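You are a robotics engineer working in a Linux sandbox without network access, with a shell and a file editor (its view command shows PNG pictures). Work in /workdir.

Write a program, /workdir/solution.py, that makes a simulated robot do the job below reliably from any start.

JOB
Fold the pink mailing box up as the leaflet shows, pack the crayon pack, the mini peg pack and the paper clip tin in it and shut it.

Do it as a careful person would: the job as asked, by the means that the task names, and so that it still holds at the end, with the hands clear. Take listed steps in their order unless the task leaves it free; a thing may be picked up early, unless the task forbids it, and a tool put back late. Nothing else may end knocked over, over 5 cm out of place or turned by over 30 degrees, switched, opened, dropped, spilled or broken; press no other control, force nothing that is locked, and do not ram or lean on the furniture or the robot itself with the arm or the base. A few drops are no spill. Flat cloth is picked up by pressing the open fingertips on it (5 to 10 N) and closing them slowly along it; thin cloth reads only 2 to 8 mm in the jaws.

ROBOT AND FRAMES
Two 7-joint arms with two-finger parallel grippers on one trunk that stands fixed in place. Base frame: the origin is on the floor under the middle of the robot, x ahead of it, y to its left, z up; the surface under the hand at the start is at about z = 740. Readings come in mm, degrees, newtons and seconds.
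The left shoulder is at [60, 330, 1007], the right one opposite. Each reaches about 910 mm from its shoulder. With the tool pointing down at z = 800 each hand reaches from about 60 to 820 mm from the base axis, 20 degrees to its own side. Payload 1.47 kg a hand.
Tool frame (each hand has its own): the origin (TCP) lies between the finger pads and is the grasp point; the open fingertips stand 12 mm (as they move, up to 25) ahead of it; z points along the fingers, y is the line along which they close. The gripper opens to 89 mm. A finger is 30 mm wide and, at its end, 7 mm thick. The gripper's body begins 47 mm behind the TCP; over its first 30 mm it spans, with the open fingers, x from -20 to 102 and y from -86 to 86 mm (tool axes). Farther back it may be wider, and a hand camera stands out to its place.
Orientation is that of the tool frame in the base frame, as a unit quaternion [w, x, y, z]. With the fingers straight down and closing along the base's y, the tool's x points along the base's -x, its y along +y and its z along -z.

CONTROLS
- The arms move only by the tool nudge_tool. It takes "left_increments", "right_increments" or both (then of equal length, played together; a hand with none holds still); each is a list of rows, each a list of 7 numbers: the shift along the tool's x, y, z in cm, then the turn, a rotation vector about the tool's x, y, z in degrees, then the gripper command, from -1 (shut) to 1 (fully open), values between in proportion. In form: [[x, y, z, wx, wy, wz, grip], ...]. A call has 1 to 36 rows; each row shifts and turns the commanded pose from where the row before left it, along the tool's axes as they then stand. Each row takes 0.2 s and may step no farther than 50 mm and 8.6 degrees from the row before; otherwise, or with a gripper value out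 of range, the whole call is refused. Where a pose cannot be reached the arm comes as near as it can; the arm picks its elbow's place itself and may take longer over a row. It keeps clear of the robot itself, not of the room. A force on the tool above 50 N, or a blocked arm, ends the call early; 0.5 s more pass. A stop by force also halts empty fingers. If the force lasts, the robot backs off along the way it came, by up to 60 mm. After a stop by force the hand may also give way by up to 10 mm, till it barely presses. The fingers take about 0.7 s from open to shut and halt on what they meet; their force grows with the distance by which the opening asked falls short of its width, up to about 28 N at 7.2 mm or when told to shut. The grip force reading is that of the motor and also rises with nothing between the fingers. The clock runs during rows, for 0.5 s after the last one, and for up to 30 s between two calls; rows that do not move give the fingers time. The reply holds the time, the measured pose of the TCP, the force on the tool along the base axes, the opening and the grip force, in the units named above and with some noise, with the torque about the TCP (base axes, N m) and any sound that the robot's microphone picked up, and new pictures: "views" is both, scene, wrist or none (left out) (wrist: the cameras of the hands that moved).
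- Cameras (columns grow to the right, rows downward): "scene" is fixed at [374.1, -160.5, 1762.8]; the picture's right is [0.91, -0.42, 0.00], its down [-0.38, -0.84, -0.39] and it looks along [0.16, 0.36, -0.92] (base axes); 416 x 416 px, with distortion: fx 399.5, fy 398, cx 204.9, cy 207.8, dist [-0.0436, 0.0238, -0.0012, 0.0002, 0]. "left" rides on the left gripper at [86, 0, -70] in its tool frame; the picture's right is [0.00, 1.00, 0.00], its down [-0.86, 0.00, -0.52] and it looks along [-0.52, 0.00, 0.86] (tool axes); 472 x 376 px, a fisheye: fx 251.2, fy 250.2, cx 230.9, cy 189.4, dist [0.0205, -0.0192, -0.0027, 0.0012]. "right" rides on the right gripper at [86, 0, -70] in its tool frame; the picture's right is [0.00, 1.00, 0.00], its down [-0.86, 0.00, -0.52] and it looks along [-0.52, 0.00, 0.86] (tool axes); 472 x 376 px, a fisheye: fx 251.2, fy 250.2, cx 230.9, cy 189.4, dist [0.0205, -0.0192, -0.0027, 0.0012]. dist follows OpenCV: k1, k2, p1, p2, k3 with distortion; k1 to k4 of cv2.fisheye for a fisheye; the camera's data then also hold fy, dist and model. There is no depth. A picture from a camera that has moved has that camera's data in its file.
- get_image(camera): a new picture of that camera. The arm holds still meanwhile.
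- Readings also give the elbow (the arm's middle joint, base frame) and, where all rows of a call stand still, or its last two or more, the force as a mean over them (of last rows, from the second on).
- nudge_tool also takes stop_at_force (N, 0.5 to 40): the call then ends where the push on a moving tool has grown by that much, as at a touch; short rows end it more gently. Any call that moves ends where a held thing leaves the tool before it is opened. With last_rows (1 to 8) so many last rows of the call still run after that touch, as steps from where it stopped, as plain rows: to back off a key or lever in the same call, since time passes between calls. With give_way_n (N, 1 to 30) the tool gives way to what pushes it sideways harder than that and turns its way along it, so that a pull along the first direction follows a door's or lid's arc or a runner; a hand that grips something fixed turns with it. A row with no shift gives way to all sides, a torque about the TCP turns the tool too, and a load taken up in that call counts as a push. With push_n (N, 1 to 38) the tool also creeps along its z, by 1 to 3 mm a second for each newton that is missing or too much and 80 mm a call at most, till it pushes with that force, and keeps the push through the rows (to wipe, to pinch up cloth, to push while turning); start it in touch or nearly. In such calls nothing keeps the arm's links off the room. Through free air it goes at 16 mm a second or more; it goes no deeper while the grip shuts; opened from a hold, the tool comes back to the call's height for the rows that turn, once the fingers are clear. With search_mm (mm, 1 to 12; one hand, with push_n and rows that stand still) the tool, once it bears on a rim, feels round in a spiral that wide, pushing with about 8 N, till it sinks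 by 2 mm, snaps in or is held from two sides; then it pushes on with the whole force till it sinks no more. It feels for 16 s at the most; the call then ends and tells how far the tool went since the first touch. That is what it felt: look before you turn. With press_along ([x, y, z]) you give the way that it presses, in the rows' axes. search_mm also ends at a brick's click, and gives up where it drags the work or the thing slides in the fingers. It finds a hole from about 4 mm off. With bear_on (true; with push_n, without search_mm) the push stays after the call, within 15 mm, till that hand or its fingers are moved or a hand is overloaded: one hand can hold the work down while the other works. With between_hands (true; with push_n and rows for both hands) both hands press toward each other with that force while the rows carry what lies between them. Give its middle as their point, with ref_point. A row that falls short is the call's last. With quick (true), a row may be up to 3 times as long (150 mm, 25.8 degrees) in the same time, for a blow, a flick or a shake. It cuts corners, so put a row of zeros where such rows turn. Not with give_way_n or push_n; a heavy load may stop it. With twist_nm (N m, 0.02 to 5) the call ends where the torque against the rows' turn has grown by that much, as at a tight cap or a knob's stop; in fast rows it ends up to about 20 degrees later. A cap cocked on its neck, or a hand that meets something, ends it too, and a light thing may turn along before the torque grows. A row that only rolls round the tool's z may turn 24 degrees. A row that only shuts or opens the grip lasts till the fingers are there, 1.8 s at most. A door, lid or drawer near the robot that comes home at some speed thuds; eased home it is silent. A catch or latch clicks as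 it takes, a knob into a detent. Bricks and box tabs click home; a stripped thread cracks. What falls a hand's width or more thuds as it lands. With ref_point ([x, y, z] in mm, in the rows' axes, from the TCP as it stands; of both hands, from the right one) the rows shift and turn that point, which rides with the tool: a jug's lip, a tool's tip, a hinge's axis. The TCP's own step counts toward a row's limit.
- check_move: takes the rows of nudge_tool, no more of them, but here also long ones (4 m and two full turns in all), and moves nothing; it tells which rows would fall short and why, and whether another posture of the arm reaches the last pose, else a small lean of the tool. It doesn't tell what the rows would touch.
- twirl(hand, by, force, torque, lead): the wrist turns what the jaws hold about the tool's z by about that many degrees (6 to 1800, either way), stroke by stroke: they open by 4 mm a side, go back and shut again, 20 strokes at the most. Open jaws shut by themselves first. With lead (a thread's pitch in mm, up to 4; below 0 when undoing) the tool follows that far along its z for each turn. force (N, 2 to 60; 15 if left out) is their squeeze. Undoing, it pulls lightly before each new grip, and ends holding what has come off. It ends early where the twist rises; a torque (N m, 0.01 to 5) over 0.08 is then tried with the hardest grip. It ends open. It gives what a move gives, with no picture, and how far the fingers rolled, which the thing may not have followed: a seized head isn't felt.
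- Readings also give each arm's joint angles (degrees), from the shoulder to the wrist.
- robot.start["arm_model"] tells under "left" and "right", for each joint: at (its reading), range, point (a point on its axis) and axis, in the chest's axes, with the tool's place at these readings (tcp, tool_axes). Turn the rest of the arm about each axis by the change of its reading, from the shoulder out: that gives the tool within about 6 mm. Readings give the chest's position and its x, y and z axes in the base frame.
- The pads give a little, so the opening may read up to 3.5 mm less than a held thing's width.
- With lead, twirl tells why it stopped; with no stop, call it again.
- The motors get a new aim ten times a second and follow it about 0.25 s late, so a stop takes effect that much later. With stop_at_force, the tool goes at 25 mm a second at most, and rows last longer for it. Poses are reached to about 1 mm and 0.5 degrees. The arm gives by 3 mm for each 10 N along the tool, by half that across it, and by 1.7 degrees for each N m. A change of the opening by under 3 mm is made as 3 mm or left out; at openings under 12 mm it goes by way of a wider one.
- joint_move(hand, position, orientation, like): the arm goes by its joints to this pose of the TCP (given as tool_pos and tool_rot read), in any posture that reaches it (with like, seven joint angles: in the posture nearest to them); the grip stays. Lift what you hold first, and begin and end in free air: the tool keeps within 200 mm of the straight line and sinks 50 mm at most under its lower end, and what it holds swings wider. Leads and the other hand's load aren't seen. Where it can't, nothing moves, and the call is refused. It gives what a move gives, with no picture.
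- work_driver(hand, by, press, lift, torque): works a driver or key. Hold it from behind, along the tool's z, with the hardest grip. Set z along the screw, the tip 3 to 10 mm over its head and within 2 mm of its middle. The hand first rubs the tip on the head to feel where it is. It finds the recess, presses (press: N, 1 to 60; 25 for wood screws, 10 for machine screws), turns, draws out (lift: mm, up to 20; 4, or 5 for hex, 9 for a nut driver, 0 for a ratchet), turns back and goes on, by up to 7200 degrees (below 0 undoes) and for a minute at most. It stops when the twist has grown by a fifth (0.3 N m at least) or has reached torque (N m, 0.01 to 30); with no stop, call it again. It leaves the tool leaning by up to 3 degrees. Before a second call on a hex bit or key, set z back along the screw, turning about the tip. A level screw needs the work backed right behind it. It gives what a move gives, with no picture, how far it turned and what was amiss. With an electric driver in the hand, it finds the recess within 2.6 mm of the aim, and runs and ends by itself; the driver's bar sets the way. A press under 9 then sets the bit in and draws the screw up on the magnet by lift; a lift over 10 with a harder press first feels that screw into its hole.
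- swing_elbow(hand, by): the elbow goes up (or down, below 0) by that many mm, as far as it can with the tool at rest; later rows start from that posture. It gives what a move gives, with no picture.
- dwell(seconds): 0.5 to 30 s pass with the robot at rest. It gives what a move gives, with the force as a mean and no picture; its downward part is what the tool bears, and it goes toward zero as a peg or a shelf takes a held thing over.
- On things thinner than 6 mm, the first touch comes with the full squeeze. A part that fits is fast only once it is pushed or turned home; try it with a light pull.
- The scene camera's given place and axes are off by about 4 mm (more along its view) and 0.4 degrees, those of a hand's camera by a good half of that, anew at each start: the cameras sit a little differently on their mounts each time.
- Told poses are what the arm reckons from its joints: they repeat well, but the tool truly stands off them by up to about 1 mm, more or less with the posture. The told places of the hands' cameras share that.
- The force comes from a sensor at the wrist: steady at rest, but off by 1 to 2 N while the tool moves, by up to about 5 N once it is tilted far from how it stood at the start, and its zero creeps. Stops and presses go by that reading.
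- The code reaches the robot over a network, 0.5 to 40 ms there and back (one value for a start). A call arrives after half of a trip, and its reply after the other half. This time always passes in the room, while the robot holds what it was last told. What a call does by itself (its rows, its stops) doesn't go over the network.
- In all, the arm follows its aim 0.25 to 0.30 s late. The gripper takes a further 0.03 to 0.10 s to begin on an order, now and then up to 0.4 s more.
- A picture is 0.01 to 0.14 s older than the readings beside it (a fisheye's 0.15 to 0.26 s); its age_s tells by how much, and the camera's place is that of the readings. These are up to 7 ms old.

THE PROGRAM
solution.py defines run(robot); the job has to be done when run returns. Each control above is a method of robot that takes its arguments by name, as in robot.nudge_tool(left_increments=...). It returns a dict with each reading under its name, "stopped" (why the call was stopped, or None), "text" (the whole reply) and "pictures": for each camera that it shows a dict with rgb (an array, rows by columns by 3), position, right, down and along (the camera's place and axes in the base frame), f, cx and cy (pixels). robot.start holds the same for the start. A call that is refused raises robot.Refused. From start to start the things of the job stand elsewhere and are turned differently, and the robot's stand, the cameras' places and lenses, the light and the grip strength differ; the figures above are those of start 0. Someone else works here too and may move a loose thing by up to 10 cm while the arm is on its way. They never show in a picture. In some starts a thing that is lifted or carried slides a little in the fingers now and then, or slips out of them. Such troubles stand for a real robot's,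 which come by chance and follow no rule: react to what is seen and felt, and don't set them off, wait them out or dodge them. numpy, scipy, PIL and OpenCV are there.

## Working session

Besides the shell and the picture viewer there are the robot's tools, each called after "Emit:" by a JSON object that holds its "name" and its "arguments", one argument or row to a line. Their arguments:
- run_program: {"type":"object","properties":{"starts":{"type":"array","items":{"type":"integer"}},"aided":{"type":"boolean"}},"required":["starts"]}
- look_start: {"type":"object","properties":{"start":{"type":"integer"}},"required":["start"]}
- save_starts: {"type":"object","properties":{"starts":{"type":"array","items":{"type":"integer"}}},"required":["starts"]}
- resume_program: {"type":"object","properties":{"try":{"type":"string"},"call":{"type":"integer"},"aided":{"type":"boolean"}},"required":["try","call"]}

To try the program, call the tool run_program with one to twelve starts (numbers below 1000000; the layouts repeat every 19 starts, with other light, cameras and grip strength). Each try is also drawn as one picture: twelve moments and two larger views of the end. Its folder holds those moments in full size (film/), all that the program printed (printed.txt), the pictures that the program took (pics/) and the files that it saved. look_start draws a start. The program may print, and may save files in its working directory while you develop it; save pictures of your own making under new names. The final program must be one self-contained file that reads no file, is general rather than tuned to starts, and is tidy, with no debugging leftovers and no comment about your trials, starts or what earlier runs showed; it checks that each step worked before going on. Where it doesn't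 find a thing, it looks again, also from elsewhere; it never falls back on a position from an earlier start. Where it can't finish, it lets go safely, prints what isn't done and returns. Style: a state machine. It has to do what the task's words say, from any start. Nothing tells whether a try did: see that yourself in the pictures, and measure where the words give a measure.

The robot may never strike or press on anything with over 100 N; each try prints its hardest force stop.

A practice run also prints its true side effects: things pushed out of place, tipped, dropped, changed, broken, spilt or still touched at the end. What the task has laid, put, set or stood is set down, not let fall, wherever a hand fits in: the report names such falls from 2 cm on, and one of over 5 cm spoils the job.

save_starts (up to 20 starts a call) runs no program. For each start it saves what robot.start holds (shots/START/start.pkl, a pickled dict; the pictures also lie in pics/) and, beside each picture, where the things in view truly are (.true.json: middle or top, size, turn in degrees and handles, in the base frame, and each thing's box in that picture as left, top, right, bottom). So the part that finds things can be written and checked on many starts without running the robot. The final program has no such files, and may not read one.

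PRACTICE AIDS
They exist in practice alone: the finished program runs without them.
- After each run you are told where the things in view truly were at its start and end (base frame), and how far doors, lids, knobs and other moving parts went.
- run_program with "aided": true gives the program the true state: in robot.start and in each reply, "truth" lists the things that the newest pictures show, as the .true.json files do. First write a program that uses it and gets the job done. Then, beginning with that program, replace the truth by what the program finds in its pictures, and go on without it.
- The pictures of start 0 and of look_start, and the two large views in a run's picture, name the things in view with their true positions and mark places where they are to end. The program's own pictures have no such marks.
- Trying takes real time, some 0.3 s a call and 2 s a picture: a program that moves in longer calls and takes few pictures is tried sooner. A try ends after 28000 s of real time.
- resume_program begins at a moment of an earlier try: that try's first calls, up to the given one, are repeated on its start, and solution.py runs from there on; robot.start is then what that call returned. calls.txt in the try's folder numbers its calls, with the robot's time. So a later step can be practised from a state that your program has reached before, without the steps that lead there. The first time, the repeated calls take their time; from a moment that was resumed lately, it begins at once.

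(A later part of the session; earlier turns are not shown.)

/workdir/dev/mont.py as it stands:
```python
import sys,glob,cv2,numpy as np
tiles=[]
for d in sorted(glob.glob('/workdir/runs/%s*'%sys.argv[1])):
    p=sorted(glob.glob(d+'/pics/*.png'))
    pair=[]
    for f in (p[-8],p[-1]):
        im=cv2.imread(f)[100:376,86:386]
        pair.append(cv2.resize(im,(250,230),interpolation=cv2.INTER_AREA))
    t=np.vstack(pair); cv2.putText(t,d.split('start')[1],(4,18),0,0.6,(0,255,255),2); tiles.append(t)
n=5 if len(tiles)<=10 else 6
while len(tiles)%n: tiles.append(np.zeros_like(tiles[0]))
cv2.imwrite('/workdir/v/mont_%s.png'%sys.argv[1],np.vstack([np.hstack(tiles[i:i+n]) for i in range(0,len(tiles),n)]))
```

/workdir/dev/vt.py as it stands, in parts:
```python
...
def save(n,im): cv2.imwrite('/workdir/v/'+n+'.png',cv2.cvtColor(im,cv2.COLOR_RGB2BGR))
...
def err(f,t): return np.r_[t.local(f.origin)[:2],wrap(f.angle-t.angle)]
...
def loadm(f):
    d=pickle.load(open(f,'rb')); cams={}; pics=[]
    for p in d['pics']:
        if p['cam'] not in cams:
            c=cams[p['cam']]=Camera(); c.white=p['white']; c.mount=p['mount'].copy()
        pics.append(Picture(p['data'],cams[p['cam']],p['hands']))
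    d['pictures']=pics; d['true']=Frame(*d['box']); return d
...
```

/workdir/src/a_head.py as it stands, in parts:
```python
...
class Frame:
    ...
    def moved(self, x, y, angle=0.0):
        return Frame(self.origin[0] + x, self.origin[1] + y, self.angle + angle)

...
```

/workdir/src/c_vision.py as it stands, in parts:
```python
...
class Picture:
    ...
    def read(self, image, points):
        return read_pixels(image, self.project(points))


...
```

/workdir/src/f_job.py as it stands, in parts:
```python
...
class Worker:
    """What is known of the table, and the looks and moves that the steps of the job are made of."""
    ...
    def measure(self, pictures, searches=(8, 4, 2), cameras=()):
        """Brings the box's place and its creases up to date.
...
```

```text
truly, parts that move: pink mailing box left lid wing turns from 90 (shut) to 0 (open) degrees: 0 at the start, 0 to 159.3 on the way, 93 at the end; pink mailing box right side turns from 90 (shut) to 0 (open) degrees: -0 at the start, -0 to 135.7 on the way, 90.5 at the end; pink mailing box right back ear turns from 90 (shut) to 0 (open) degrees: 0 at the start, -2.6 to 168.7 on the way, 89.5 at the end; pink mailing box right front ear turns from 90 (shut) to 0 (open) degrees: -0 at the start, -2.6 to 147.1 on the way, 89.6 at the end; pink mailing box left back ear turns from 90 (shut) to 0 (open) degrees: 0 at the start, -1.7 to 157.6 on the way, 89.5 at the end; pink mailing box back wall turns from 90 (shut) to 0 (open) degrees: -0 at the start, -0.7 to 90.5 on the way, 87.6 at the end; pink mailing box lid flap turns from 90 (shut) to 0 (open) degrees: 0 at the start, 0 to 100 on the way, 86.8 at the end; pink mailing box front wall turns from 90 (shut) to 0 (open) degrees: -0 at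 the start, -0.1 to 91 on the way, 89.5 at the end
Could not pack the things: the paper clip tin is not in the fingers.
The box is folded, packed and shut.

start 121: the program ran to its end; ended at 829 s after 393 calls; force stops 0; side effects: none; picture: runs/098_start121/film.png
truly, at the start (base frame, mm): pink mailing box middle [611.0, 41.0, 741.0], turned 101.0 degrees; crayon pack middle [851.0, -145.0, 748.0], turned -114.0 degrees; pink mailing box inside top [610.0, 41.0, 743.0], turned 101.0 degrees; mini peg pack middle [691.0, 369.0, 748.0], turned -127.0 degrees; paper clip tin middle [720.0, -217.0, 748.0], turned -105.0 degrees; pink mailing box left lid wing middle [450.0, -94.0, 741.0], turned to 0.0 degrees (shut 90.0, open 0.0); pink mailing box left back ear middle [542.0, -87.0, 741.0], turned to 0.0 degrees (shut 90.0, open 0.0); pink mailing box lid middle [433.0, 6.0, 741.0], turned to -0.0 degrees (shut 90.0, open 0.0); pink mailing box lid flap middle [352.0, -10.0, 741.0], turned to 0.0 degrees (shut 90.0, open 0.0); pink mailing box right lid wing middle [411.0, 105.0, 741.0], turned to 0.0 degrees (shut 90.0, open 0.0); pink mailing box right back ear middle [499.0, 134.0, 741.0], turned to 0.0 degrees (shut 90.0, open 0.0); pink mailing box back wall middle [520.0, 23.0, 741.0], turned to -0.0 degrees (shut 90.0, open 0.0); pink mailing box left side middle [633.0, -70.0, 741.0], turned to -0.0 degrees (shut 90.0, open 0.0); pink mailing box right side middle [589.0, 152.0, 741.0], turned to -0.0 degrees (shut 90.0, open 0.0); pink mailing box right front ear middle [680.0, 170.0, 741.0], turned to -0.0 degrees (shut 90.0, open 0.0); pink mailing box left front ear middle [724.0, -52.0, 741.0], turned to -0.0 degrees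 (shut 90.0, open 0.0)
truly, at the end (base frame, mm): pink mailing box middle [504.0, -42.0, 741.0], turned -2.0 degrees; pink mailing box wall top middle [501.0, -106.0, 795.0], turned to 89.2 degrees (shut 90.0, open 0.0); pink mailing box front wall middle [501.0, -109.0, 768.0], turned to 89.5 degrees (shut 90.0, open 0.0); pink mailing box inner wall middle [501.0, -102.0, 768.0], turned to 90.0 degrees (shut 90.0, open 0.0); pink mailing box lid flap middle [501.0, -97.0, 773.0], turned to 87.7 degrees (shut 90.0, open 0.0); pink mailing box right front ear middle [558.0, -108.0, 768.0], turned to 89.6 degrees (shut 90.0, open 0.0); pink mailing box lid middle [504.0, -35.0, 795.0], turned to 92.0 degrees (shut 90.0, open 0.0); pink mailing box left side middle [417.0, -39.0, 768.0], turned to 89.2 degrees (shut 90.0, open 0.0); pink mailing box back wall middle [506.0, 25.0, 768.0], turned to 87.6 degrees (shut 90.0, open 0.0); pink mailing box right lid wing middle [585.0, -42.0, 775.0], turned to 92.0 degrees (shut 90.0, open 0.0); pink mailing box right side middle [590.0, -46.0, 768.0], turned to 90.9 degrees (shut 90.0, open 0.0); pink mailing box right back ear middle [563.0, 19.0, 768.0], turned to 89.5 degrees (shut 90.0, open 0.0)
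truly, parts that move: pink mailing box left lid wing turns from 90 (shut) to 0 (open) degrees: 0 at the start, 0 to 158.6 on the way, 92.4 at the end; pink mailing box left back ear turns from 90 (shut) to 0 (open) degrees: 0 at the start, -3.6 to 155.8 on the way, 89.4 at the end; pink mailing box lid turns from 90 (shut) to 0 (open) degrees: -0 at the start, -0.3 to 92 on the way, 92 at the end; pink mailing box lid flap turns from 90 (shut) to 0 (open) degrees: 0 at the start, 0 to 100.6 on the way, 87.7 at the end; pink mailing box right lid wing turns from 90 (shut) to 0 (open) degrees: 0 at the start, 0 to 157.8 on the way, 92 at the end; pink mailing box right back ear turns from 90 (shut) to 0 (open) degrees: 0 at the start, -1.8 to 157.4 on the way, 89.5 at the end; pink mailing box back wall turns from 90 (shut) to 0 (open) degrees: -0 at the start, -1.4 to 90.5 on the way, 87.6 at the end; pink mailing box left side turns from 90 (shut) to 0 (open) degrees: -0 at the start, -0 to 136.4 on the way, 89.2 at the end
The box is folded, packed and shut.

start 122: the program ran to its end; ended at 1023 s after 464 calls; force stops 0; side effects: none; picture: runs/098_start122/film.png
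truly, at the start (base frame, mm): pink mailing box middle [583.0, -61.0, 741.0], turned 114.0 degrees; crayon pack middle [814.0, -297.0, 748.0], turned 144.0 degrees; pink mailing box inside top [582.0, -61.0, 743.0], turned 114.0 degrees; mini peg pack middle [651.0, 208.0, 748.0], turned -75.0 degrees; paper clip tin middle [710.0, -254.0, 748.0], turned 119.0 degrees; pink mailing box left lid wing middle [457.0, -229.0, 741.0], turned to 0.0 degrees (shut 90.0, open 0.0); pink mailing box left back ear middle [545.0, -202.0, 741.0], turned to 0.0 degrees (shut 90.0, open 0.0); pink mailing box lid middle [418.0, -135.0, 741.0], turned to -0.0 degrees (shut 90.0, open 0.0); pink mailing box back wall middle [498.0, -99.0, 741.0], turned to -0.0 degrees (shut 90.0, open 0.0); pink mailing box lid flap middle [342.0, -170.0, 741.0], turned to 0.0 degrees (shut 90.0, open 0.0); pink mailing box left side middle [630.0, -164.0, 741.0], turned to -0.0 degrees (shut 90.0, open 0.0); pink mailing box right back ear middle [453.0, 4.0, 741.0], turned to 0.0 degrees (shut 90.0, open 0.0); pink mailing box right side middle [537.0, 42.0, 741.0], turned to -0.0 degrees (shut 90.0, open 0.0); pink mailing box right lid wing middle [374.0, -44.0, 741.0], turned to 0.0 degrees (shut 90.0, open 0.0); pink mailing box right front ear middle [621.0, 80.0, 741.0], turned to -0.0 degrees (shut 90.0, open 0.0); pink mailing box left front ear middle [714.0, -126.0, 741.0], turned to -0.0 degrees (shut 90.0, open 0.0)
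truly, at the end (base frame, mm): pink mailing box middle [502.0, -43.0, 741.0], turned -1.0 degrees; pink mailing box wall top middle [501.0, -107.0, 794.0], turned to 92.2 degrees (shut 90.0, open 0.0); pink mailing box front wall middle [501.0, -110.0, 768.0], turned to 89.5 degrees (shut 90.0, open 0.0); pink mailing box lid flap middle [501.0, -98.0, 775.0], turned to 88.4 degrees (shut 90.0, open 0.0); pink mailing box inner wall middle [501.0, -103.0, 768.0], turned to 87.0 degrees (shut 90.0, open 0.0); pink mailing box lid middle [502.0, -36.0, 796.0], turned to 91.1 degrees (shut 90.0, open 0.0); pink mailing box left side middle [415.0, -42.0, 768.0], turned to 90.5 degrees (shut 90.0, open 0.0); pink mailing box back wall middle [502.0, 24.0, 768.0], turned to 87.5 degrees (shut 90.0, open 0.0); pink mailing box right lid wing middle [582.0, -40.0, 776.0], turned to 94.1 degrees (shut 90.0, open 0.0); pink mailing box right side middle [588.0, -44.0, 768.0], turned to 90.8 degrees (shut 90.0, open 0.0); pink mailing box right back ear middle [559.0, 20.0, 768.0], turned to 89.5 degrees (shut 90.0, open 0.0)
truly, parts that move: pink mailing box left lid wing turns from 90 (shut) to 0 (open) degrees: 0 at the start, 0 to 166.8 on the way, 97.4 at the end; pink mailing box left back ear turns from 90 (shut) to 0 (open) degrees: 0 at the start, -4 to 157.1 on the way, 89.5 at the end; pink mailing box lid turns from 90 (shut) to 0 (open) degrees: -0 at the start, -0.5 to 91.1 on the way, 91.1 at the end; pink mailing box back wall turns from 90 (shut) to 0 (open) degrees: -0 at the start, -1.5 to 90.5 on the way, 87.5 at the end; pink mailing box lid flap turns from 90 (shut) to 0 (open) degrees: 0 at the start, 0 to 105.5 on the way, 88.4 at the end; pink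 mailing box left side turns from 90 (shut) to 0 (open) degrees: -0 at the start, -0 to 136.6 on the way, 90.5 at the end; pink mailing box right back ear turns from 90 (shut) to 0 (open) degrees: 0 at the start, -8.7 to 157.6 on the way, 89.5 at the end; pink mailing box right side turns from 90 (shut) to 0 (open) degrees: -0 at the start, -0 to 138.8 on the way, 90.8 at the end
Could not pack the things: stopped in row 22 (right hand): the held thing left the tool; the commanded pose is now the measured one.
The box is folded, packed and shut.

start 123: the program ran to its end; ended at 874 s after 403 calls; force stops 0; side effects: none; picture: runs/098_start123/film.png
truly, at the start (base frame, mm): pink mailing box middle [535.0, 209.0, 741.0], turned 83.0 degrees; crayon pack middle [570.0, -238.0, 748.0], turned 150.0 degrees; pink mailing box inside top [534.0, 210.0, 743.0], turned 83.0 degrees; mini peg pack middle [721.0, 411.0, 748.0], turned 163.0 degrees; paper clip tin middle [684.0, -57.0, 748.0], turned -110.0 degrees; pink mailing box right lid wing middle [365.0, 333.0, 741.0], turned to 0.0 degrees (shut 90.0, open 0.0); pink mailing box lid middle [355.0, 232.0, 741.0], turned to -0.0 degrees (shut 90.0, open 0.0); pink mailing box back wall middle [443.0, 221.0, 741.0], turned to -0.0 degrees (shut 90.0, open 0.0); pink mailing box lid flap middle [273.0, 242.0, 741.0], turned to -0.0 degrees (shut 90.0, open 0.0); pink mailing box right back ear middle [458.0, 333.0, 741.0], turned to 0.0 degrees (shut 90.0, open 0.0); pink mailing box left side middle [521.0, 97.0, 741.0], turned to -0.0 degrees (shut 90.0, open 0.0); pink mailing box left back ear middle [429.0, 109.0, 741.0], turned to 0.0 degrees (shut 90.0, open 0.0); pink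 mailing box left lid wing middle [340.0, 131.0, 741.0], turned to 0.0 degrees (shut 90.0, open 0.0); pink mailing box left front ear middle [613.0, 86.0, 741.0], turned to -0.0 degrees (shut 90.0, open 0.0); pink mailing box right side middle [549.0, 322.0, 741.0], turned to -0.0 degrees (shut 90.0, open 0.0); pink mailing box front wall middle [628.0, 198.0, 741.0], turned to -0.0 degrees (shut 90.0, open 0.0)
truly, at the end (base frame, mm): pink mailing box middle [505.0, -46.0, 741.0], turned -2.0 degrees; pink mailing box wall top middle [503.0, -110.0, 794.0], turned to 90.8 degrees (shut 90.0, open 0.0); pink mailing box front wall middle [502.0, -113.0, 768.0], turned to 89.5 degrees (shut 90.0, open 0.0); pink mailing box lid flap middle [503.0, -101.0, 771.0], turned to 86.7 degrees (shut 90.0, open 0.0); pink mailing box right front ear middle [560.0, -111.0, 768.0], turned to 89.6 degrees (shut 90.0, open 0.0); pink mailing box lid middle [505.0, -39.0, 794.0], turned to 92.8 degrees (shut 90.0, open 0.0); pink mailing box left side middle [418.0, -43.0, 768.0], turned to 89.4 degrees (shut 90.0, open 0.0); pink mailing box back wall middle [507.0, 21.0, 768.0], turned to 87.6 degrees (shut 90.0, open 0.0); pink mailing box right lid wing middle [586.0, -45.0, 774.0], turned to 92.0 degrees (shut 90.0, open 0.0); pink mailing box right side middle [591.0, -49.0, 768.0], turned to 89.4 degrees (shut 90.0, open 0.0); pink mailing box right back ear middle [564.0, 15.0, 768.0], turned to 89.5 degrees (shut 90.0, open 0.0)
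truly, parts that move: pink mailing box right lid wing turns from 90 (shut) to 0 (open) degrees: 0 at the start, 0 to 157.8 on the way, 92 at the end; pink mailing box lid turns from 90 (shut) to 0 (open) degrees: -0 at the start, -0.3 to 92.8 on the way, 92.8 at the end; pink mailing box back wall turns from 90 (shut) to 0 (open) degrees: -0 at the start, -1.2 to 90.7 on the way, 87.6 at the end; pink mailing box lid flap turns from 90 (shut) to 0 (open) degrees: -0 at the start, -0 to 99.3 on the way, 86.7 at the end; pink mailing box right back ear turns from 90 (shut) to 0 (open) degrees: 0 at the start, -2.2 to 162.9 on the way, 89.5 at the end; pink mailing box left side turns from 90 (shut) to 0 (open) degrees: -0 at the start, -0 to 136.4 on the way, 89.4 at the end; pink mailing box left back ear turns from 90 (shut) to 0 (open) degrees: 0 at the start, -3.7 to 169.3 on the way, 89.5 at the end; pink mailing box left lid wing turns from 90 (shut) to 0 (open) degrees: 0 at the start, 0 to 160.8 on the way, 93.8 at the end
The box is folded, packed and shut.

start 124: the program ran to its end; ended at 807 s after 377 calls; force stops 0; side effects: none; picture: runs/098_start124/film.png
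truly, at the start (base frame, mm): pink mailing box middle [453.0, -26.0, 741.0], turned -148.0 degrees; crayon pack middle [502.0, -369.0, 748.0], turned 1.0 degrees; pink mailing box inside top [454.0, -27.0, 743.0], turned -148.0 degrees; mini peg pack middle [571.0, 352.0, 748.0], turned 95.0 degrees; paper clip tin middle [641.0, -339.0, 748.0], turned 34.0 degrees; pink mailing box left front ear middle [501.0, 112.0, 741.0], turned to -0.0 degrees (shut 90.0, open 0.0); pink mailing box front wall middle [404.0, 53.0, 741.0], turned to -0.0 degrees (shut 90.0, open 0.0); pink mailing box wall top middle [388.0, 79.0, 741.0], turned to -0.0 degrees (shut 90.0, open 0.0); pink mailing box inner wall middle [373.0, 104.0, 741.0], turned to -0.0 degrees (shut 90.0, open 0.0); pink mailing box right back ear middle [406.0, -164.0, 741.0], turned to 0.0 degrees (shut 90.0, open 0.0); pink mailing box right lid wing middle [464.0, -236.0, 741.0], turned to 0.0 degrees (shut 90.0, open 0.0); pink mailing box left side middle [549.0, 34.0, 741.0], turned to -0.0 degrees (shut 90.0, open 0.0); pink mailing box right side middle [357.0, -85.0, 741.0], turned to -0.0 degrees (shut 90.0, open 0.0); pink mailing box lid middle [549.0, -180.0, 741.0], turned to -0.0 degrees (shut 90.0, open 0.0); pink mailing box back wall middle [502.0, -105.0, 741.0], turned to -0.0 degrees (shut 90.0, open 0.0); pink mailing box right front ear middle [308.0, -7.0, 741.0], turned to -0.0 degrees (shut 90.0, open 0.0)
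truly, at the end (base frame, mm): pink mailing box middle [455.0, -40.0, 741.0], turned 0.0 degrees; pink mailing box wall top middle [456.0, -104.0, 794.0], turned to 91.6 degrees (shut 90.0, open 0.0); pink mailing box front wall middle [456.0, -107.0, 768.0], turned to 89.5 degrees (shut 90.0, open 0.0); pink mailing box lid flap middle [456.0, -95.0, 775.0], turned to 88.4 degrees (shut 90.0, open 0.0); pink mailing box inner wall middle [456.0, -100.0, 768.0], turned to 87.6 degrees (shut 90.0, open 0.0); pink mailing box right front ear middle [512.0, -103.0, 767.0], turned to 89.6 degrees (shut 90.0, open 0.0); pink mailing box lid middle [455.0, -33.0, 796.0], turned to 91.1 degrees (shut 90.0, open 0.0); pink mailing box left side middle [368.0, -41.0, 768.0], turned to 89.5 degrees (shut 90.0, open 0.0); pink mailing box back wall middle [455.0, 27.0, 768.0], turned to 87.5 degrees (shut 90.0, open 0.0); pink mailing box right lid wing middle [536.0, -36.0, 776.0], turned to 91.9 degrees (shut 90.0, open 0.0); pink mailing box right side middle [541.0, -40.0, 768.0], turned to 91.0 degrees (shut 90.0, open 0.0); pink mailing box right back ear middle [511.0, 24.0, 767.0], turned to 89.5 degrees (shut 90.0, open 0.0)
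truly, parts that move: pink mailing box left front ear turns from 90 (shut) to 0 (open) degrees: -0 at the start, -4.6 to 149 on the way, 89.6 at the end; pink mailing box front wall turns from 90 (shut) to 0 (open) degrees: -0 at the start, -0.1 to 90.9 on the way, 89.5 at the end; pink mailing box wall top turns from 90 (shut) to 0 (open) degrees: -0 at the start, -0 to 93.3 on the way, 91.6 at the end; pink mailing box inner wall turns from 90 (shut) to 0 (open) degrees: -0 at the start, -0 to 139.3 on the way, 87.6 at the end; pink mailing box right back ear turns from 90 (shut) to 0 (open) degrees: 0 at the start, -9.4 to 157.8 on the way, 89.5 at the end; pink mailing box right lid wing turns from 90 (shut) to 0 (open) degrees: 0 at the start, 0 to 157.7 on the way, 91.9 at the end; pink mailing box left side turns from 90 (shut) to 0 (open) degrees: -0 at the start, -0 to 136.8 on the way, 89.5 at the end; pink mailing box right side turns from 90 (shut) to 0 (open) degrees: -0 at the start, -0 to 139.2 on the way, 91 at the end
The box is folded, packed and shut.

start 125: the program ran to its end; ended at 836 s after 397 calls; force stops 0; side effects: none; picture: runs/098_start125/film.png
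truly, at the start (base frame, mm): pink mailing box middle [465.0, -10.0, 741.0], turned 88.0 degrees; crayon pack middle [601.0, -243.0, 748.0], turned 169.0 degrees; pink mailing box inside top [463.0, -10.0, 743.0], turned 88.0 degrees; mini peg pack middle [699.0, 345.0, 748.0], turned 152.0 degrees; paper clip tin middle [719.0, -213.0, 748.0], turned 115.0 degrees; pink mailing box right side middle [469.0, 103.0, 741.0], turned to -0.0 degrees (shut 90.0, open 0.0); pink mailing box right back ear middle [377.0, 106.0, 741.0], turned to 0.0 degrees (shut 90.0, open 0.0); pink mailing box right front ear middle [561.0, 100.0, 741.0], turned to -0.0 degrees (shut 90.0, open 0.0); pink mailing box right lid wing middle [284.0, 98.0, 741.0], turned to 0.0 degrees (shut 90.0, open 0.0); pink mailing box back wall middle [372.0, -6.0, 741.0], turned to -0.0 degrees (shut 90.0, open 0.0); pink mailing box front wall middle [558.0, -13.0, 741.0], turned to -0.0 degrees (shut 90.0, open 0.0); pink mailing box left side middle [461.0, -123.0, 741.0], turned to -0.0 degrees (shut 90.0, open 0.0); pink mailing box left back ear middle [368.0, -119.0, 741.0], turned to 0.0 degrees (shut 90.0, open 0.0); pink mailing box lid middle [284.0, -3.0, 741.0], turned to -0.0 degrees (shut 90.0, open 0.0); pink mailing box wall top middle [588.0, -14.0, 741.0], turned to -0.0 degrees (shut 90.0, open 0.0); pink mailing box inner wall middle [617.0, -15.0, 741.0], turned to -0.0 degrees (shut 90.0, open 0.0)
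truly, at the end (base frame, mm): pink mailing box middle [479.0, -45.0, 741.0], turned -1.0 degrees; pink mailing box wall top middle [478.0, -108.0, 794.0], turned to 91.6 degrees (shut 90.0, open 0.0); pink mailing box front wall middle [478.0, -112.0, 768.0], turned to 89.5 degrees (shut 90.0, open 0.0); pink mailing box inner wall middle [478.0, -104.0, 768.0], turned to 87.6 degrees (shut 90.0, open 0.0); pink mailing box lid flap middle [478.0, -100.0, 770.0], turned to 86.3 degrees (shut 90.0, open 0.0); pink mailing box lid middle [479.0, -38.0, 793.0], turned to 93.4 degrees (shut 90.0, open 0.0); pink mailing box left side middle [393.0, -43.0, 768.0], turned to 90.5 degrees (shut 90.0, open 0.0); pink mailing box back wall middle [481.0, 23.0, 768.0], turned to 87.7 degrees (shut 90.0, open 0.0); pink mailing box right lid wing middle [560.0, -42.0, 774.0], turned to 93.0 degrees (shut 90.0, open 0.0); pink mailing box right side middle [566.0, -47.0, 768.0], turned to 90.5 degrees (shut 90.0, open 0.0); pink mailing box right back ear middle [538.0, 17.0, 768.0], turned to 89.5 degrees (shut 90.0, open 0.0)
truly, parts that move: pink mailing box right side turns from 90 (shut) to 0 (open) degrees: -0 at the start, -0 to 135.4 on the way, 90.5 at the end; pink mailing box right back ear turns from 90 (shut) to 0 (open) degrees: 0 at the start, -2 to 155.1 on the way, 89.5 at the end; pink mailing box right front ear turns from 90 (shut) to 0 (open) degrees: -0 at the start, -2 to 148 on the way, 89.6 at the end; pink mailing box right lid wing turns from 90 (shut) to 0 (open) degrees: 0 at the start, 0 to 159.9 on the way, 93 at the end; pink mailing box back wall turns from 90 (shut) to 0 (open) degrees: -0 at the start, -1.4 to 90.5 on the way, 87.7 at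 the end; pink mailing box front wall turns from 90 (shut) to 0 (open) degrees: -0 at the start, -0.1 to 91.7 on the way, 89.5 at the end; pink mailing box left side turns from 90 (shut) to 0 (open) degrees: -0 at the start, -0 to 135.4 on the way, 90.5 at the end; pink mailing box left back ear turns from 90 (shut) to 0 (open) degrees: 0 at the start, -2 to 158.4 on the way, 89.5 at the end
The box is folded, packed and shut.

start 126: the program ran to its end; ended at 822 s after 378 calls; force stops 0; side effects: none; picture: runs/098_start126/film.png
truly, at the start (base frame, mm): pink mailing box middle [487.0, 77.0, 741.0], turned 23.0 degrees; crayon pack middle [574.0, -441.0, 748.0], turned 130.0 degrees; pink mailing box inside top [486.0, 79.0, 743.0], turned 23.0 degrees; mini peg pack middle [645.0, 289.0, 748.0], turned -145.0 degrees; paper clip tin middle [749.0, -334.0, 748.0], turned -139.0 degrees; pink mailing box back wall middle [450.0, 163.0, 741.0], turned to -0.0 degrees (shut 90.0, open 0.0); pink mailing box lid middle [416.0, 244.0, 741.0], turned to -0.0 degrees (shut 90.0, open 0.0); pink mailing box left back ear middle [347.0, 119.0, 741.0], turned to 0.0 degrees (shut 90.0, open 0.0); pink mailing box left lid wing middle [322.0, 208.0, 741.0], turned to 0.0 degrees (shut 90.0, open 0.0); pink mailing box right back ear middle [555.0, 206.0, 741.0], turned to 0.0 degrees (shut 90.0, open 0.0); pink mailing box left side middle [382.0, 33.0, 741.0], turned to -0.0 degrees (shut 90.0, open 0.0); pink mailing box right lid wing middle [509.0, 287.0, 741.0], turned to 0.0 degrees (shut 90.0, open 0.0); pink mailing box right side middle [591.0, 121.0, 741.0], turned to -0.0 degrees (shut 90.0, open 0.0); pink mailing box lid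 flap middle [384.0, 321.0, 741.0], turned to 0.0 degrees (shut 90.0, open 0.0); pink mailing box left front ear middle [418.0, -52.0, 741.0], turned to -0.0 degrees (shut 90.0, open 0.0); pink mailing box front wall middle [523.0, -9.0, 741.0], turned to -0.0 degrees (shut 90.0, open 0.0)
truly, at the end (base frame, mm): pink mailing box middle [480.0, -45.0, 741.0], turned -1.0 degrees; pink mailing box wall top middle [478.0, -109.0, 794.0], turned to 90.8 degrees (shut 90.0, open 0.0); pink mailing box front wall middle [478.0, -112.0, 768.0], turned to 89.5 degrees (shut 90.0, open 0.0); pink mailing box lid flap middle [478.0, -101.0, 771.0], turned to 86.8 degrees (shut 90.0, open 0.0); pink mailing box right front ear middle [535.0, -110.0, 768.0], turned to 89.6 degrees (shut 90.0, open 0.0); pink mailing box lid middle [480.0, -38.0, 794.0], turned to 92.8 degrees (shut 90.0, open 0.0); pink mailing box left lid wing middle [399.0, -39.0, 774.0], turned to 93.2 degrees (shut 90.0, open 0.0); pink mailing box left side middle [393.0, -43.0, 768.0], turned to 90.2 degrees (shut 90.0, open 0.0); pink mailing box right lid wing middle [561.0, -43.0, 774.0], turned to 91.0 degrees (shut 90.0, open 0.0); pink mailing box back wall middle [481.0, 22.0, 768.0], turned to 87.6 degrees (shut 90.0, open 0.0); pink mailing box right side middle [566.0, -48.0, 768.0], turned to 89.4 degrees (shut 90.0, open 0.0); pink mailing box right back ear middle [539.0, 17.0, 768.0], turned to 89.5 degrees (shut 90.0, open 0.0)
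truly, parts that move: pink mailing box back wall turns from 90 (shut) to 0 (open) degrees: -0 at the start, -1.1 to 90.5 on the way, 87.6 at the end; pink mailing box lid turns from 90 (shut) to 0 (open) degrees: -0 at the start, -0.2 to 92.8 on the way, 92.8 at the end; pink mailing box left back ear turns from 90 (shut) to 0 (open) degrees: 0 at the start, -4.8 to 158.9 on the way, 89.5 at the end; pink mailing box left lid wing turns from 90 (shut) to 0 (open) degrees: 0 at the start, 0 to 160.2 on the way, 93.2 at the end; pink mailing box right back ear turns from 90 (shut) to 0 (open) degrees: 0 at the start, -2.1 to 156.9 on the way, 89.5 at the end; pink mailing box left side turns from 90 (shut) to 0 (open) degrees: -0 at the start, -0 to 137 on the way, 90.2 at the end; pink mailing box right lid wing turns from 90 (shut) to 0 (open) degrees: 0 at the start, 0 to 156.4 on the way, 91 at the end; pink mailing box right side turns from 90 (shut) to 0 (open) degrees: -0 at the start, -0 to 135.5 on the way, 89.4 at the end
The box is folded, packed and shut.

start 127: the program ran to its end; ended at 844 s after 395 calls; force stops 0; side effects: none; picture: runs/098_start127/film.png
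truly, at the start (base frame, mm): pink mailing box middle [467.0, -1.0, 741.0], turned 107.0 degrees; crayon pack middle [670.0, -227.0, 748.0], turned -103.0 degrees; pink mailing box inside top [466.0, -1.0, 743.0], turned 107.0 degrees; mini peg pack middle [730.0, 276.0, 748.0], turned -81.0 degrees; paper clip tin middle [743.0, -54.0, 748.0], turned 173.0 degrees; pink mailing box left front ear middle [588.0, -83.0, 741.0], turned to -0.0 degrees (shut 90.0, open 0.0); pink mailing box left side middle [500.0, -109.0, 741.0], turned to -0.0 degrees (shut 90.0, open 0.0); pink mailing box left back ear middle [411.0, -136.0, 741.0], turned to 0.0 degrees (shut 90.0, open 0.0); pink mailing box right side middle [435.0, 107.0, 741.0], turned to -0.0 degrees (shut 90.0, open 0.0); pink mailing box front wall middle [557.0, 26.0, 741.0], turned to -0.0 degrees (shut 90.0, open 0.0); pink mailing box wall top middle [585.0, 34.0, 741.0], turned to -0.0 degrees (shut 90.0, open 0.0); pink mailing box right front ear middle [524.0, 134.0, 741.0], turned to -0.0 degrees (shut 90.0, open 0.0); pink mailing box right back ear middle [346.0, 81.0, 741.0], turned to 0.0 degrees (shut 90.0, open 0.0); pink mailing box inner wall middle [614.0, 43.0, 741.0], turned to -0.0 degrees (shut 90.0, open 0.0); pink mailing box back wall middle [378.0, -28.0, 741.0], turned to -0.0 degrees (shut 90.0, open 0.0); pink mailing box left lid wing middle [320.0, -151.0, 741.0], turned to 0.0 degrees (shut 90.0, open 0.0)
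truly, at the end (base frame, mm): pink mailing box middle [481.0, -46.0, 741.0], turned 0.0 degrees; pink mailing box wall top middle [481.0, -110.0, 794.0], turned to 92.1 degrees (shut 90.0, open 0.0); pink mailing box front wall middle [481.0, -113.0, 768.0], turned to 89.5 degrees (shut 90.0, open 0.0); pink mailing box lid flap middle [481.0, -102.0, 774.0], turned to 88.0 degrees (shut 90.0, open 0.0); pink mailing box inner wall middle [481.0, -106.0, 768.0], turned to 87.1 degrees (shut 90.0, open 0.0); pink mailing box right front ear middle [538.0, -110.0, 768.0], turned to 89.6 degrees (shut 90.0, open 0.0); pink mailing box lid middle [481.0, -39.0, 795.0], turned to 91.6 degrees (shut 90.0, open 0.0); pink mailing box left side middle [395.0, -46.0, 768.0], turned to 90.4 degrees (shut 90.0, open 0.0); pink mailing box right lid wing middle [563.0, -43.0, 776.0], turned to 92.1 degrees (shut 90.0, open 0.0); pink mailing box back wall middle [481.0, 21.0, 768.0], turned to 87.6 degrees (shut 90.0, open 0.0); pink mailing box right side middle [568.0, -47.0, 768.0], turned to 89.5 degrees (shut 90.0, open 0.0); pink mailing box right back ear middle [539.0, 17.0, 768.0], turned to 89.5 degrees (shut 90.0, open 0.0)
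truly, parts that move: pink mailing box left front ear turns from 90 (shut) to 0 (open) degrees: -0 at the start, -4.5 to 147.5 on the way, 89.6 at the end; pink mailing box left side turns from 90 (shut) to 0 (open) degrees: -0 at the start, -0 to 136.8 on the way, 90.4 at the end; pink mailing box left back ear turns from 90 (shut) to 0 (open) degrees: 0 at the start, -4.4 to 165.3 on the way, 89.5 at the end; pink mailing box right side turns from 90 (shut) to 0 (open) degrees: -0 at the start, -0 to 137.5 on the way, 89.5 at the end; pink mailing box front wall turns from 90 (shut) to 0 (open) degrees: -0 at the start, -0.1 to 90.8 on the way, 89.5 at the end; pink mailing box wall top turns from 90 (shut) to 0 (open) degrees: -0 at the start, -0 to 94.8 on the way, 92.1 at the end; pink mailing box right front ear turns from 90 (shut) to 0 (open) degrees: -0 at the start, -6 to 148.1 on the way, 89.6 at the end; pink mailing box right back ear turns from 90 (shut) to 0 (open) degrees: 0 at the start, -5.9 to 170.7 on the way, 89.5 at the end
The box is folded, packed and shut.

start 128: the program ran to its end; ended at 838 s after 385 calls; force stops 0; side effects: none; picture: runs/098_start128/film.png
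truly, at the start (base frame, mm): pink mailing box middle [634.0, 71.0, 741.0], turned 102.0 degrees; crayon pack middle [671.0, -168.0, 748.0], turned 38.0 degrees; pink mailing box inside top [633.0, 71.0, 743.0], turned 102.0 degrees; mini peg pack middle [587.0, 368.0, 748.0], turned 28.0 degrees; paper clip tin middle [610.0, -335.0, 748.0], turned 115.0 degrees; pink mailing box right lid wing middle [433.0, 133.0, 741.0], turned to 0.0 degrees (shut 90.0, open 0.0); pink mailing box right back ear middle [521.0, 163.0, 741.0], turned to 0.0 degrees (shut 90.0, open 0.0); pink mailing box lid middle [457.0, 34.0, 741.0], turned to -0.0 degrees (shut 90.0, open 0.0); pink mailing box back wall middle [543.0, 52.0, 741.0], turned to -0.0 degrees (shut 90.0, open 0.0); pink mailing box lid flap middle [375.0, 17.0, 741.0], turned to 0.0 degrees (shut 90.0, open 0.0); pink mailing box right side middle [611.0, 182.0, 741.0], turned to -0.0 degrees (shut 90.0, open 0.0); pink mailing box left lid wing middle [475.0, -66.0, 741.0], turned to 0.0 degrees (shut 90.0, open 0.0); pink mailing box left back ear middle [567.0, -58.0, 741.0], turned to 0.0 degrees (shut 90.0, open 0.0); pink mailing box right front ear middle [702.0, 201.0, 741.0], turned to -0.0 degrees (shut 90.0, open 0.0); pink mailing box left side middle [658.0, -39.0, 741.0], turned to -0.0 degrees (shut 90.0, open 0.0); pink mailing box front wall middle [726.0, 91.0, 741.0], turned to -0.0 degrees (shut 90.0, open 0.0)
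truly, at the end (base frame, mm): pink mailing box middle [478.0, -46.0, 741.0], turned -1.0 degrees; pink mailing box wall top middle [478.0, -110.0, 795.0], turned to 90.3 degrees (shut 90.0, open 0.0); pink mailing box front wall middle [478.0, -113.0, 768.0], turned to 89.5 degrees (shut 90.0, open 0.0); pink mailing box lid flap middle [478.0, -101.0, 775.0], turned to 88.4 degrees (shut 90.0, open 0.0); pink mailing box inner wall middle [478.0, -106.0, 768.0], turned to 88.9 degrees (shut 90.0, open 0.0); pink mailing box right front ear middle [535.0, -110.0, 768.0], turned to 89.6 degrees (shut 90.0, open 0.0); pink mailing box lid middle [478.0, -39.0, 796.0], turned to 91.1 degrees (shut 90.0, open 0.0); pink mailing box left side middle [392.0, -45.0, 768.0], turned to 89.3 degrees (shut 90.0, open 0.0); pink mailing box right lid wing middle [560.0, -43.0, 776.0], turned to 91.5 degrees (shut 90.0, open 0.0); pink mailing box right side middle [565.0, -47.0, 768.0], turned to 89.3 degrees (shut 90.0, open 0.0); pink mailing box back wall middle [479.0, 21.0, 768.0], turned to 87.5 degrees (shut 90.0, open 0.0); pink mailing box right back ear middle [536.0, 17.0, 768.0], turned to 89.4 degrees (shut 90.0, open 0.0)
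truly, parts that move: pink mailing box right lid wing turns from 90 (shut) to 0 (open) degrees: 0 at the start, 0 to 157.3 on the way, 91.5 at the end; pink mailing box right back ear turns from 90 (shut) to 0 (open) degrees: 0 at the start, -3.4 to 166.4 on the way, 89.4 at the end; pink mailing box lid turns from 90 (shut) to 0 (open) degrees: -0 at the start, -0.2 to 91.1 on the way, 91.1 at the end; pink mailing box back wall turns from 90 (shut) to 0 (open) degrees: -0 at the start, -1.3 to 90.8 on the way, 87.5 at the end; pink mailing box lid flap turns from 90 (shut) to 0 (open) degrees: 0 at the start, 0 to 102.7 on the way, 88.4 at the end; pink mailing box right side turns from 90 (shut) to 0 (open) degrees: -0 at the start, -0 to 136.3 on the way, 89.3 at the end; pink mailing box left lid wing turns from 90 (shut) to 0 (open) degrees: 0 at the start, 0 to 158.4 on the way, 92.3 at the end; pink mailing box left back ear turns from 90 (shut) to 0 (open) degrees: 0 at the start, -2.2 to 170.5 on the way, 89.4 at the end
The box is folded, packed and shut.
```

```bash
cd /workdir && cp solution.py dev/old/final_098.py && cp -r src dev/old/src_098 && python3 dev/mont.py 098
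```

```text
(no output)
```

View /workdir/v/mont_098.png

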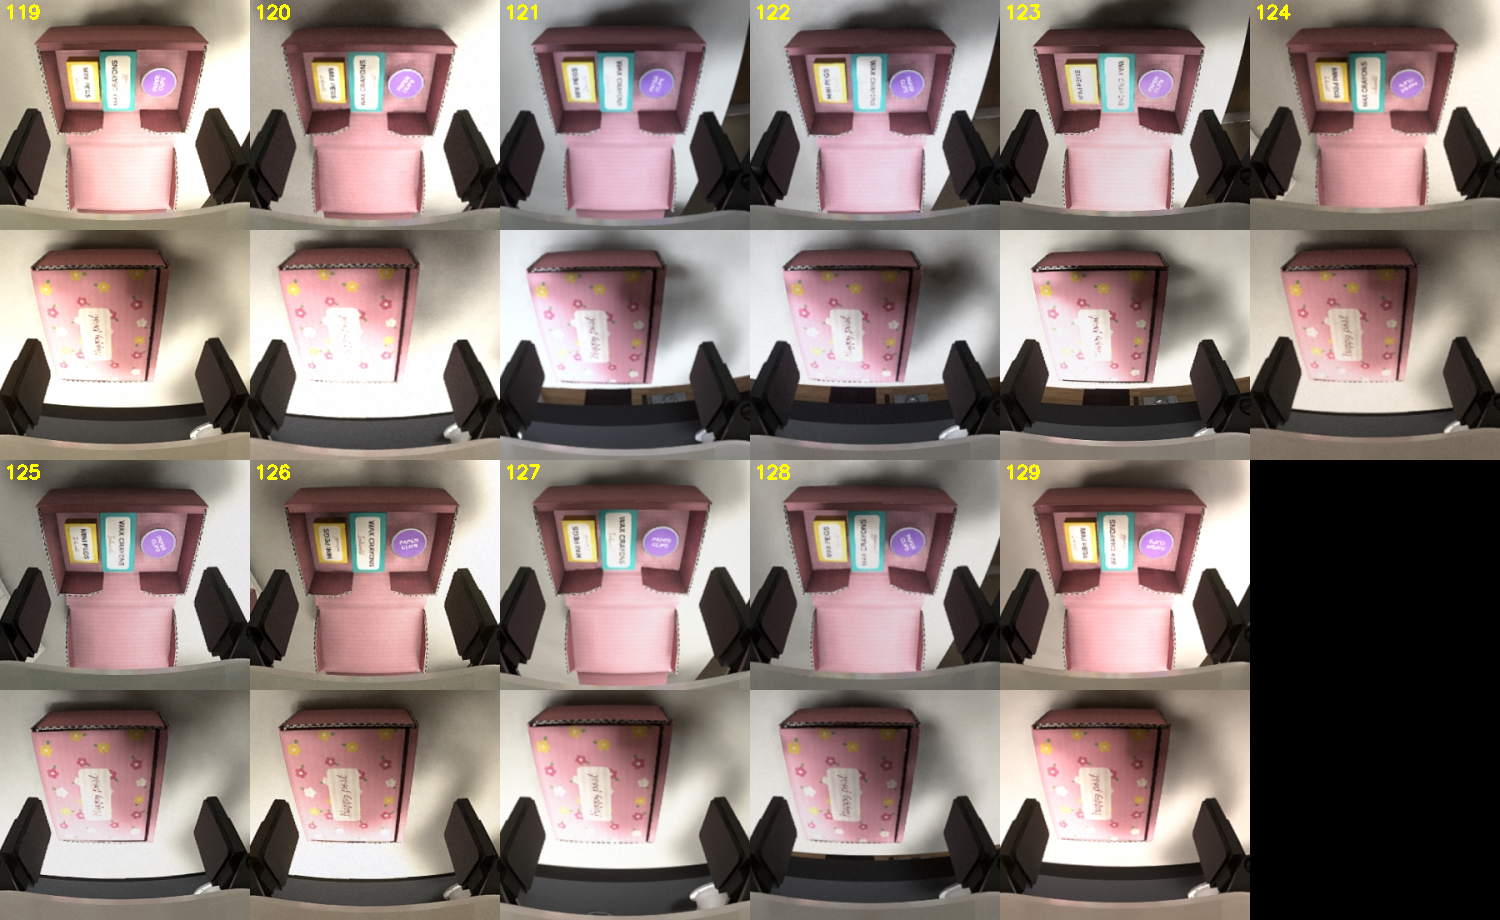

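```bash
cd /workdir && for s in 120 122; do ls runs/098_start$s/pics/*.png | xargs -n1 basename | sed 's/.png//' | tail -34 | tr '\n' ' '; echo; done; cat > dev/ut.py <<'E'
exec(open('/workdir/dev/vt.py').read())
d=loadm('/workdir/runs/080_start33/m21.pkl'); an={k:v for k,v in d['angles'].items() if abs(v)>1.5}
w=Worker.__new__(Worker); w.missed_at=None; w.locked=d['locked']
def go(tag,box):
    w.box,w.angles,w.unsure=box,dict(an),set()
    try: w.measure(d['pictures'],(2,)); print(tag,'accepted',err(w.box,d['true']))
    except Trouble as t: print(tag,'refused:',t)
go('first look, glare',d['true']); go('found again 4 mm off',d['true'].moved(1,1))
go('believed 60 mm off',d['true'].moved(45,40)); go('believed 60 mm off again',d['true'].moved(45,40))
E
python3 dev/ut.py
```

```text
348_left 349_right 351_left 352_right 358_left 359_right 372_right 374_right 376_right 386_right 389_left 400_left 403_right 416_left 417_right 420_right 422_right 424_right 432_right 435_right 437_right 439_right 450_right 452_right 455_right 457_right 459_right 461_right 467_left 468_right 478_left 479_right 496_right 498_right 
361_right 363_left 364_right 377_right 379_right 381_right 388_right 390_right 400_right 403_left 412_left 415_right 429_left 430_right 433_right 436_right 438_right 440_right 449_left 452_right 455_right 457_right 468_right 470_right 472_right 474_right 477_right 479_right 485_left 486_right 495_left 496_right 514_right 516_right 
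first look, glare refused: the box is not where it was
found again 4 mm off accepted [-1.2  2.3  0.3]
believed 60 mm off refused: the box is not where it was
believed 60 mm off again refused: the box is not where it was
```

```bash
cd /workdir && python3 - <<'E'
from PIL import Image, ImageDraw
rows=[('098_start120',['400_left','403_right','417_right','420_right']),('098_start120',['422_right','424_right','432_right','437_right']),('098_start122',['412_left','415_right','430_right','433_right']),('098_start122',['436_right','438_right','440_right','452_right'])]
W,H=378,300
m=Image.new('RGB',(W*4,H*4))
for r,(run,ps) in enumerate(rows):
    for c,p in enumerate(ps):
        im=Image.open(f'runs/{run}/pics/{p}.png').convert('RGB').resize((W,H)); ImageDraw.Draw(im).text((5,5),run+' '+p,fill=(255,255,0)); m.paste(im,(c*W,r*H))
m.save('v/t120.png')
E
```

```text
(no output)
```

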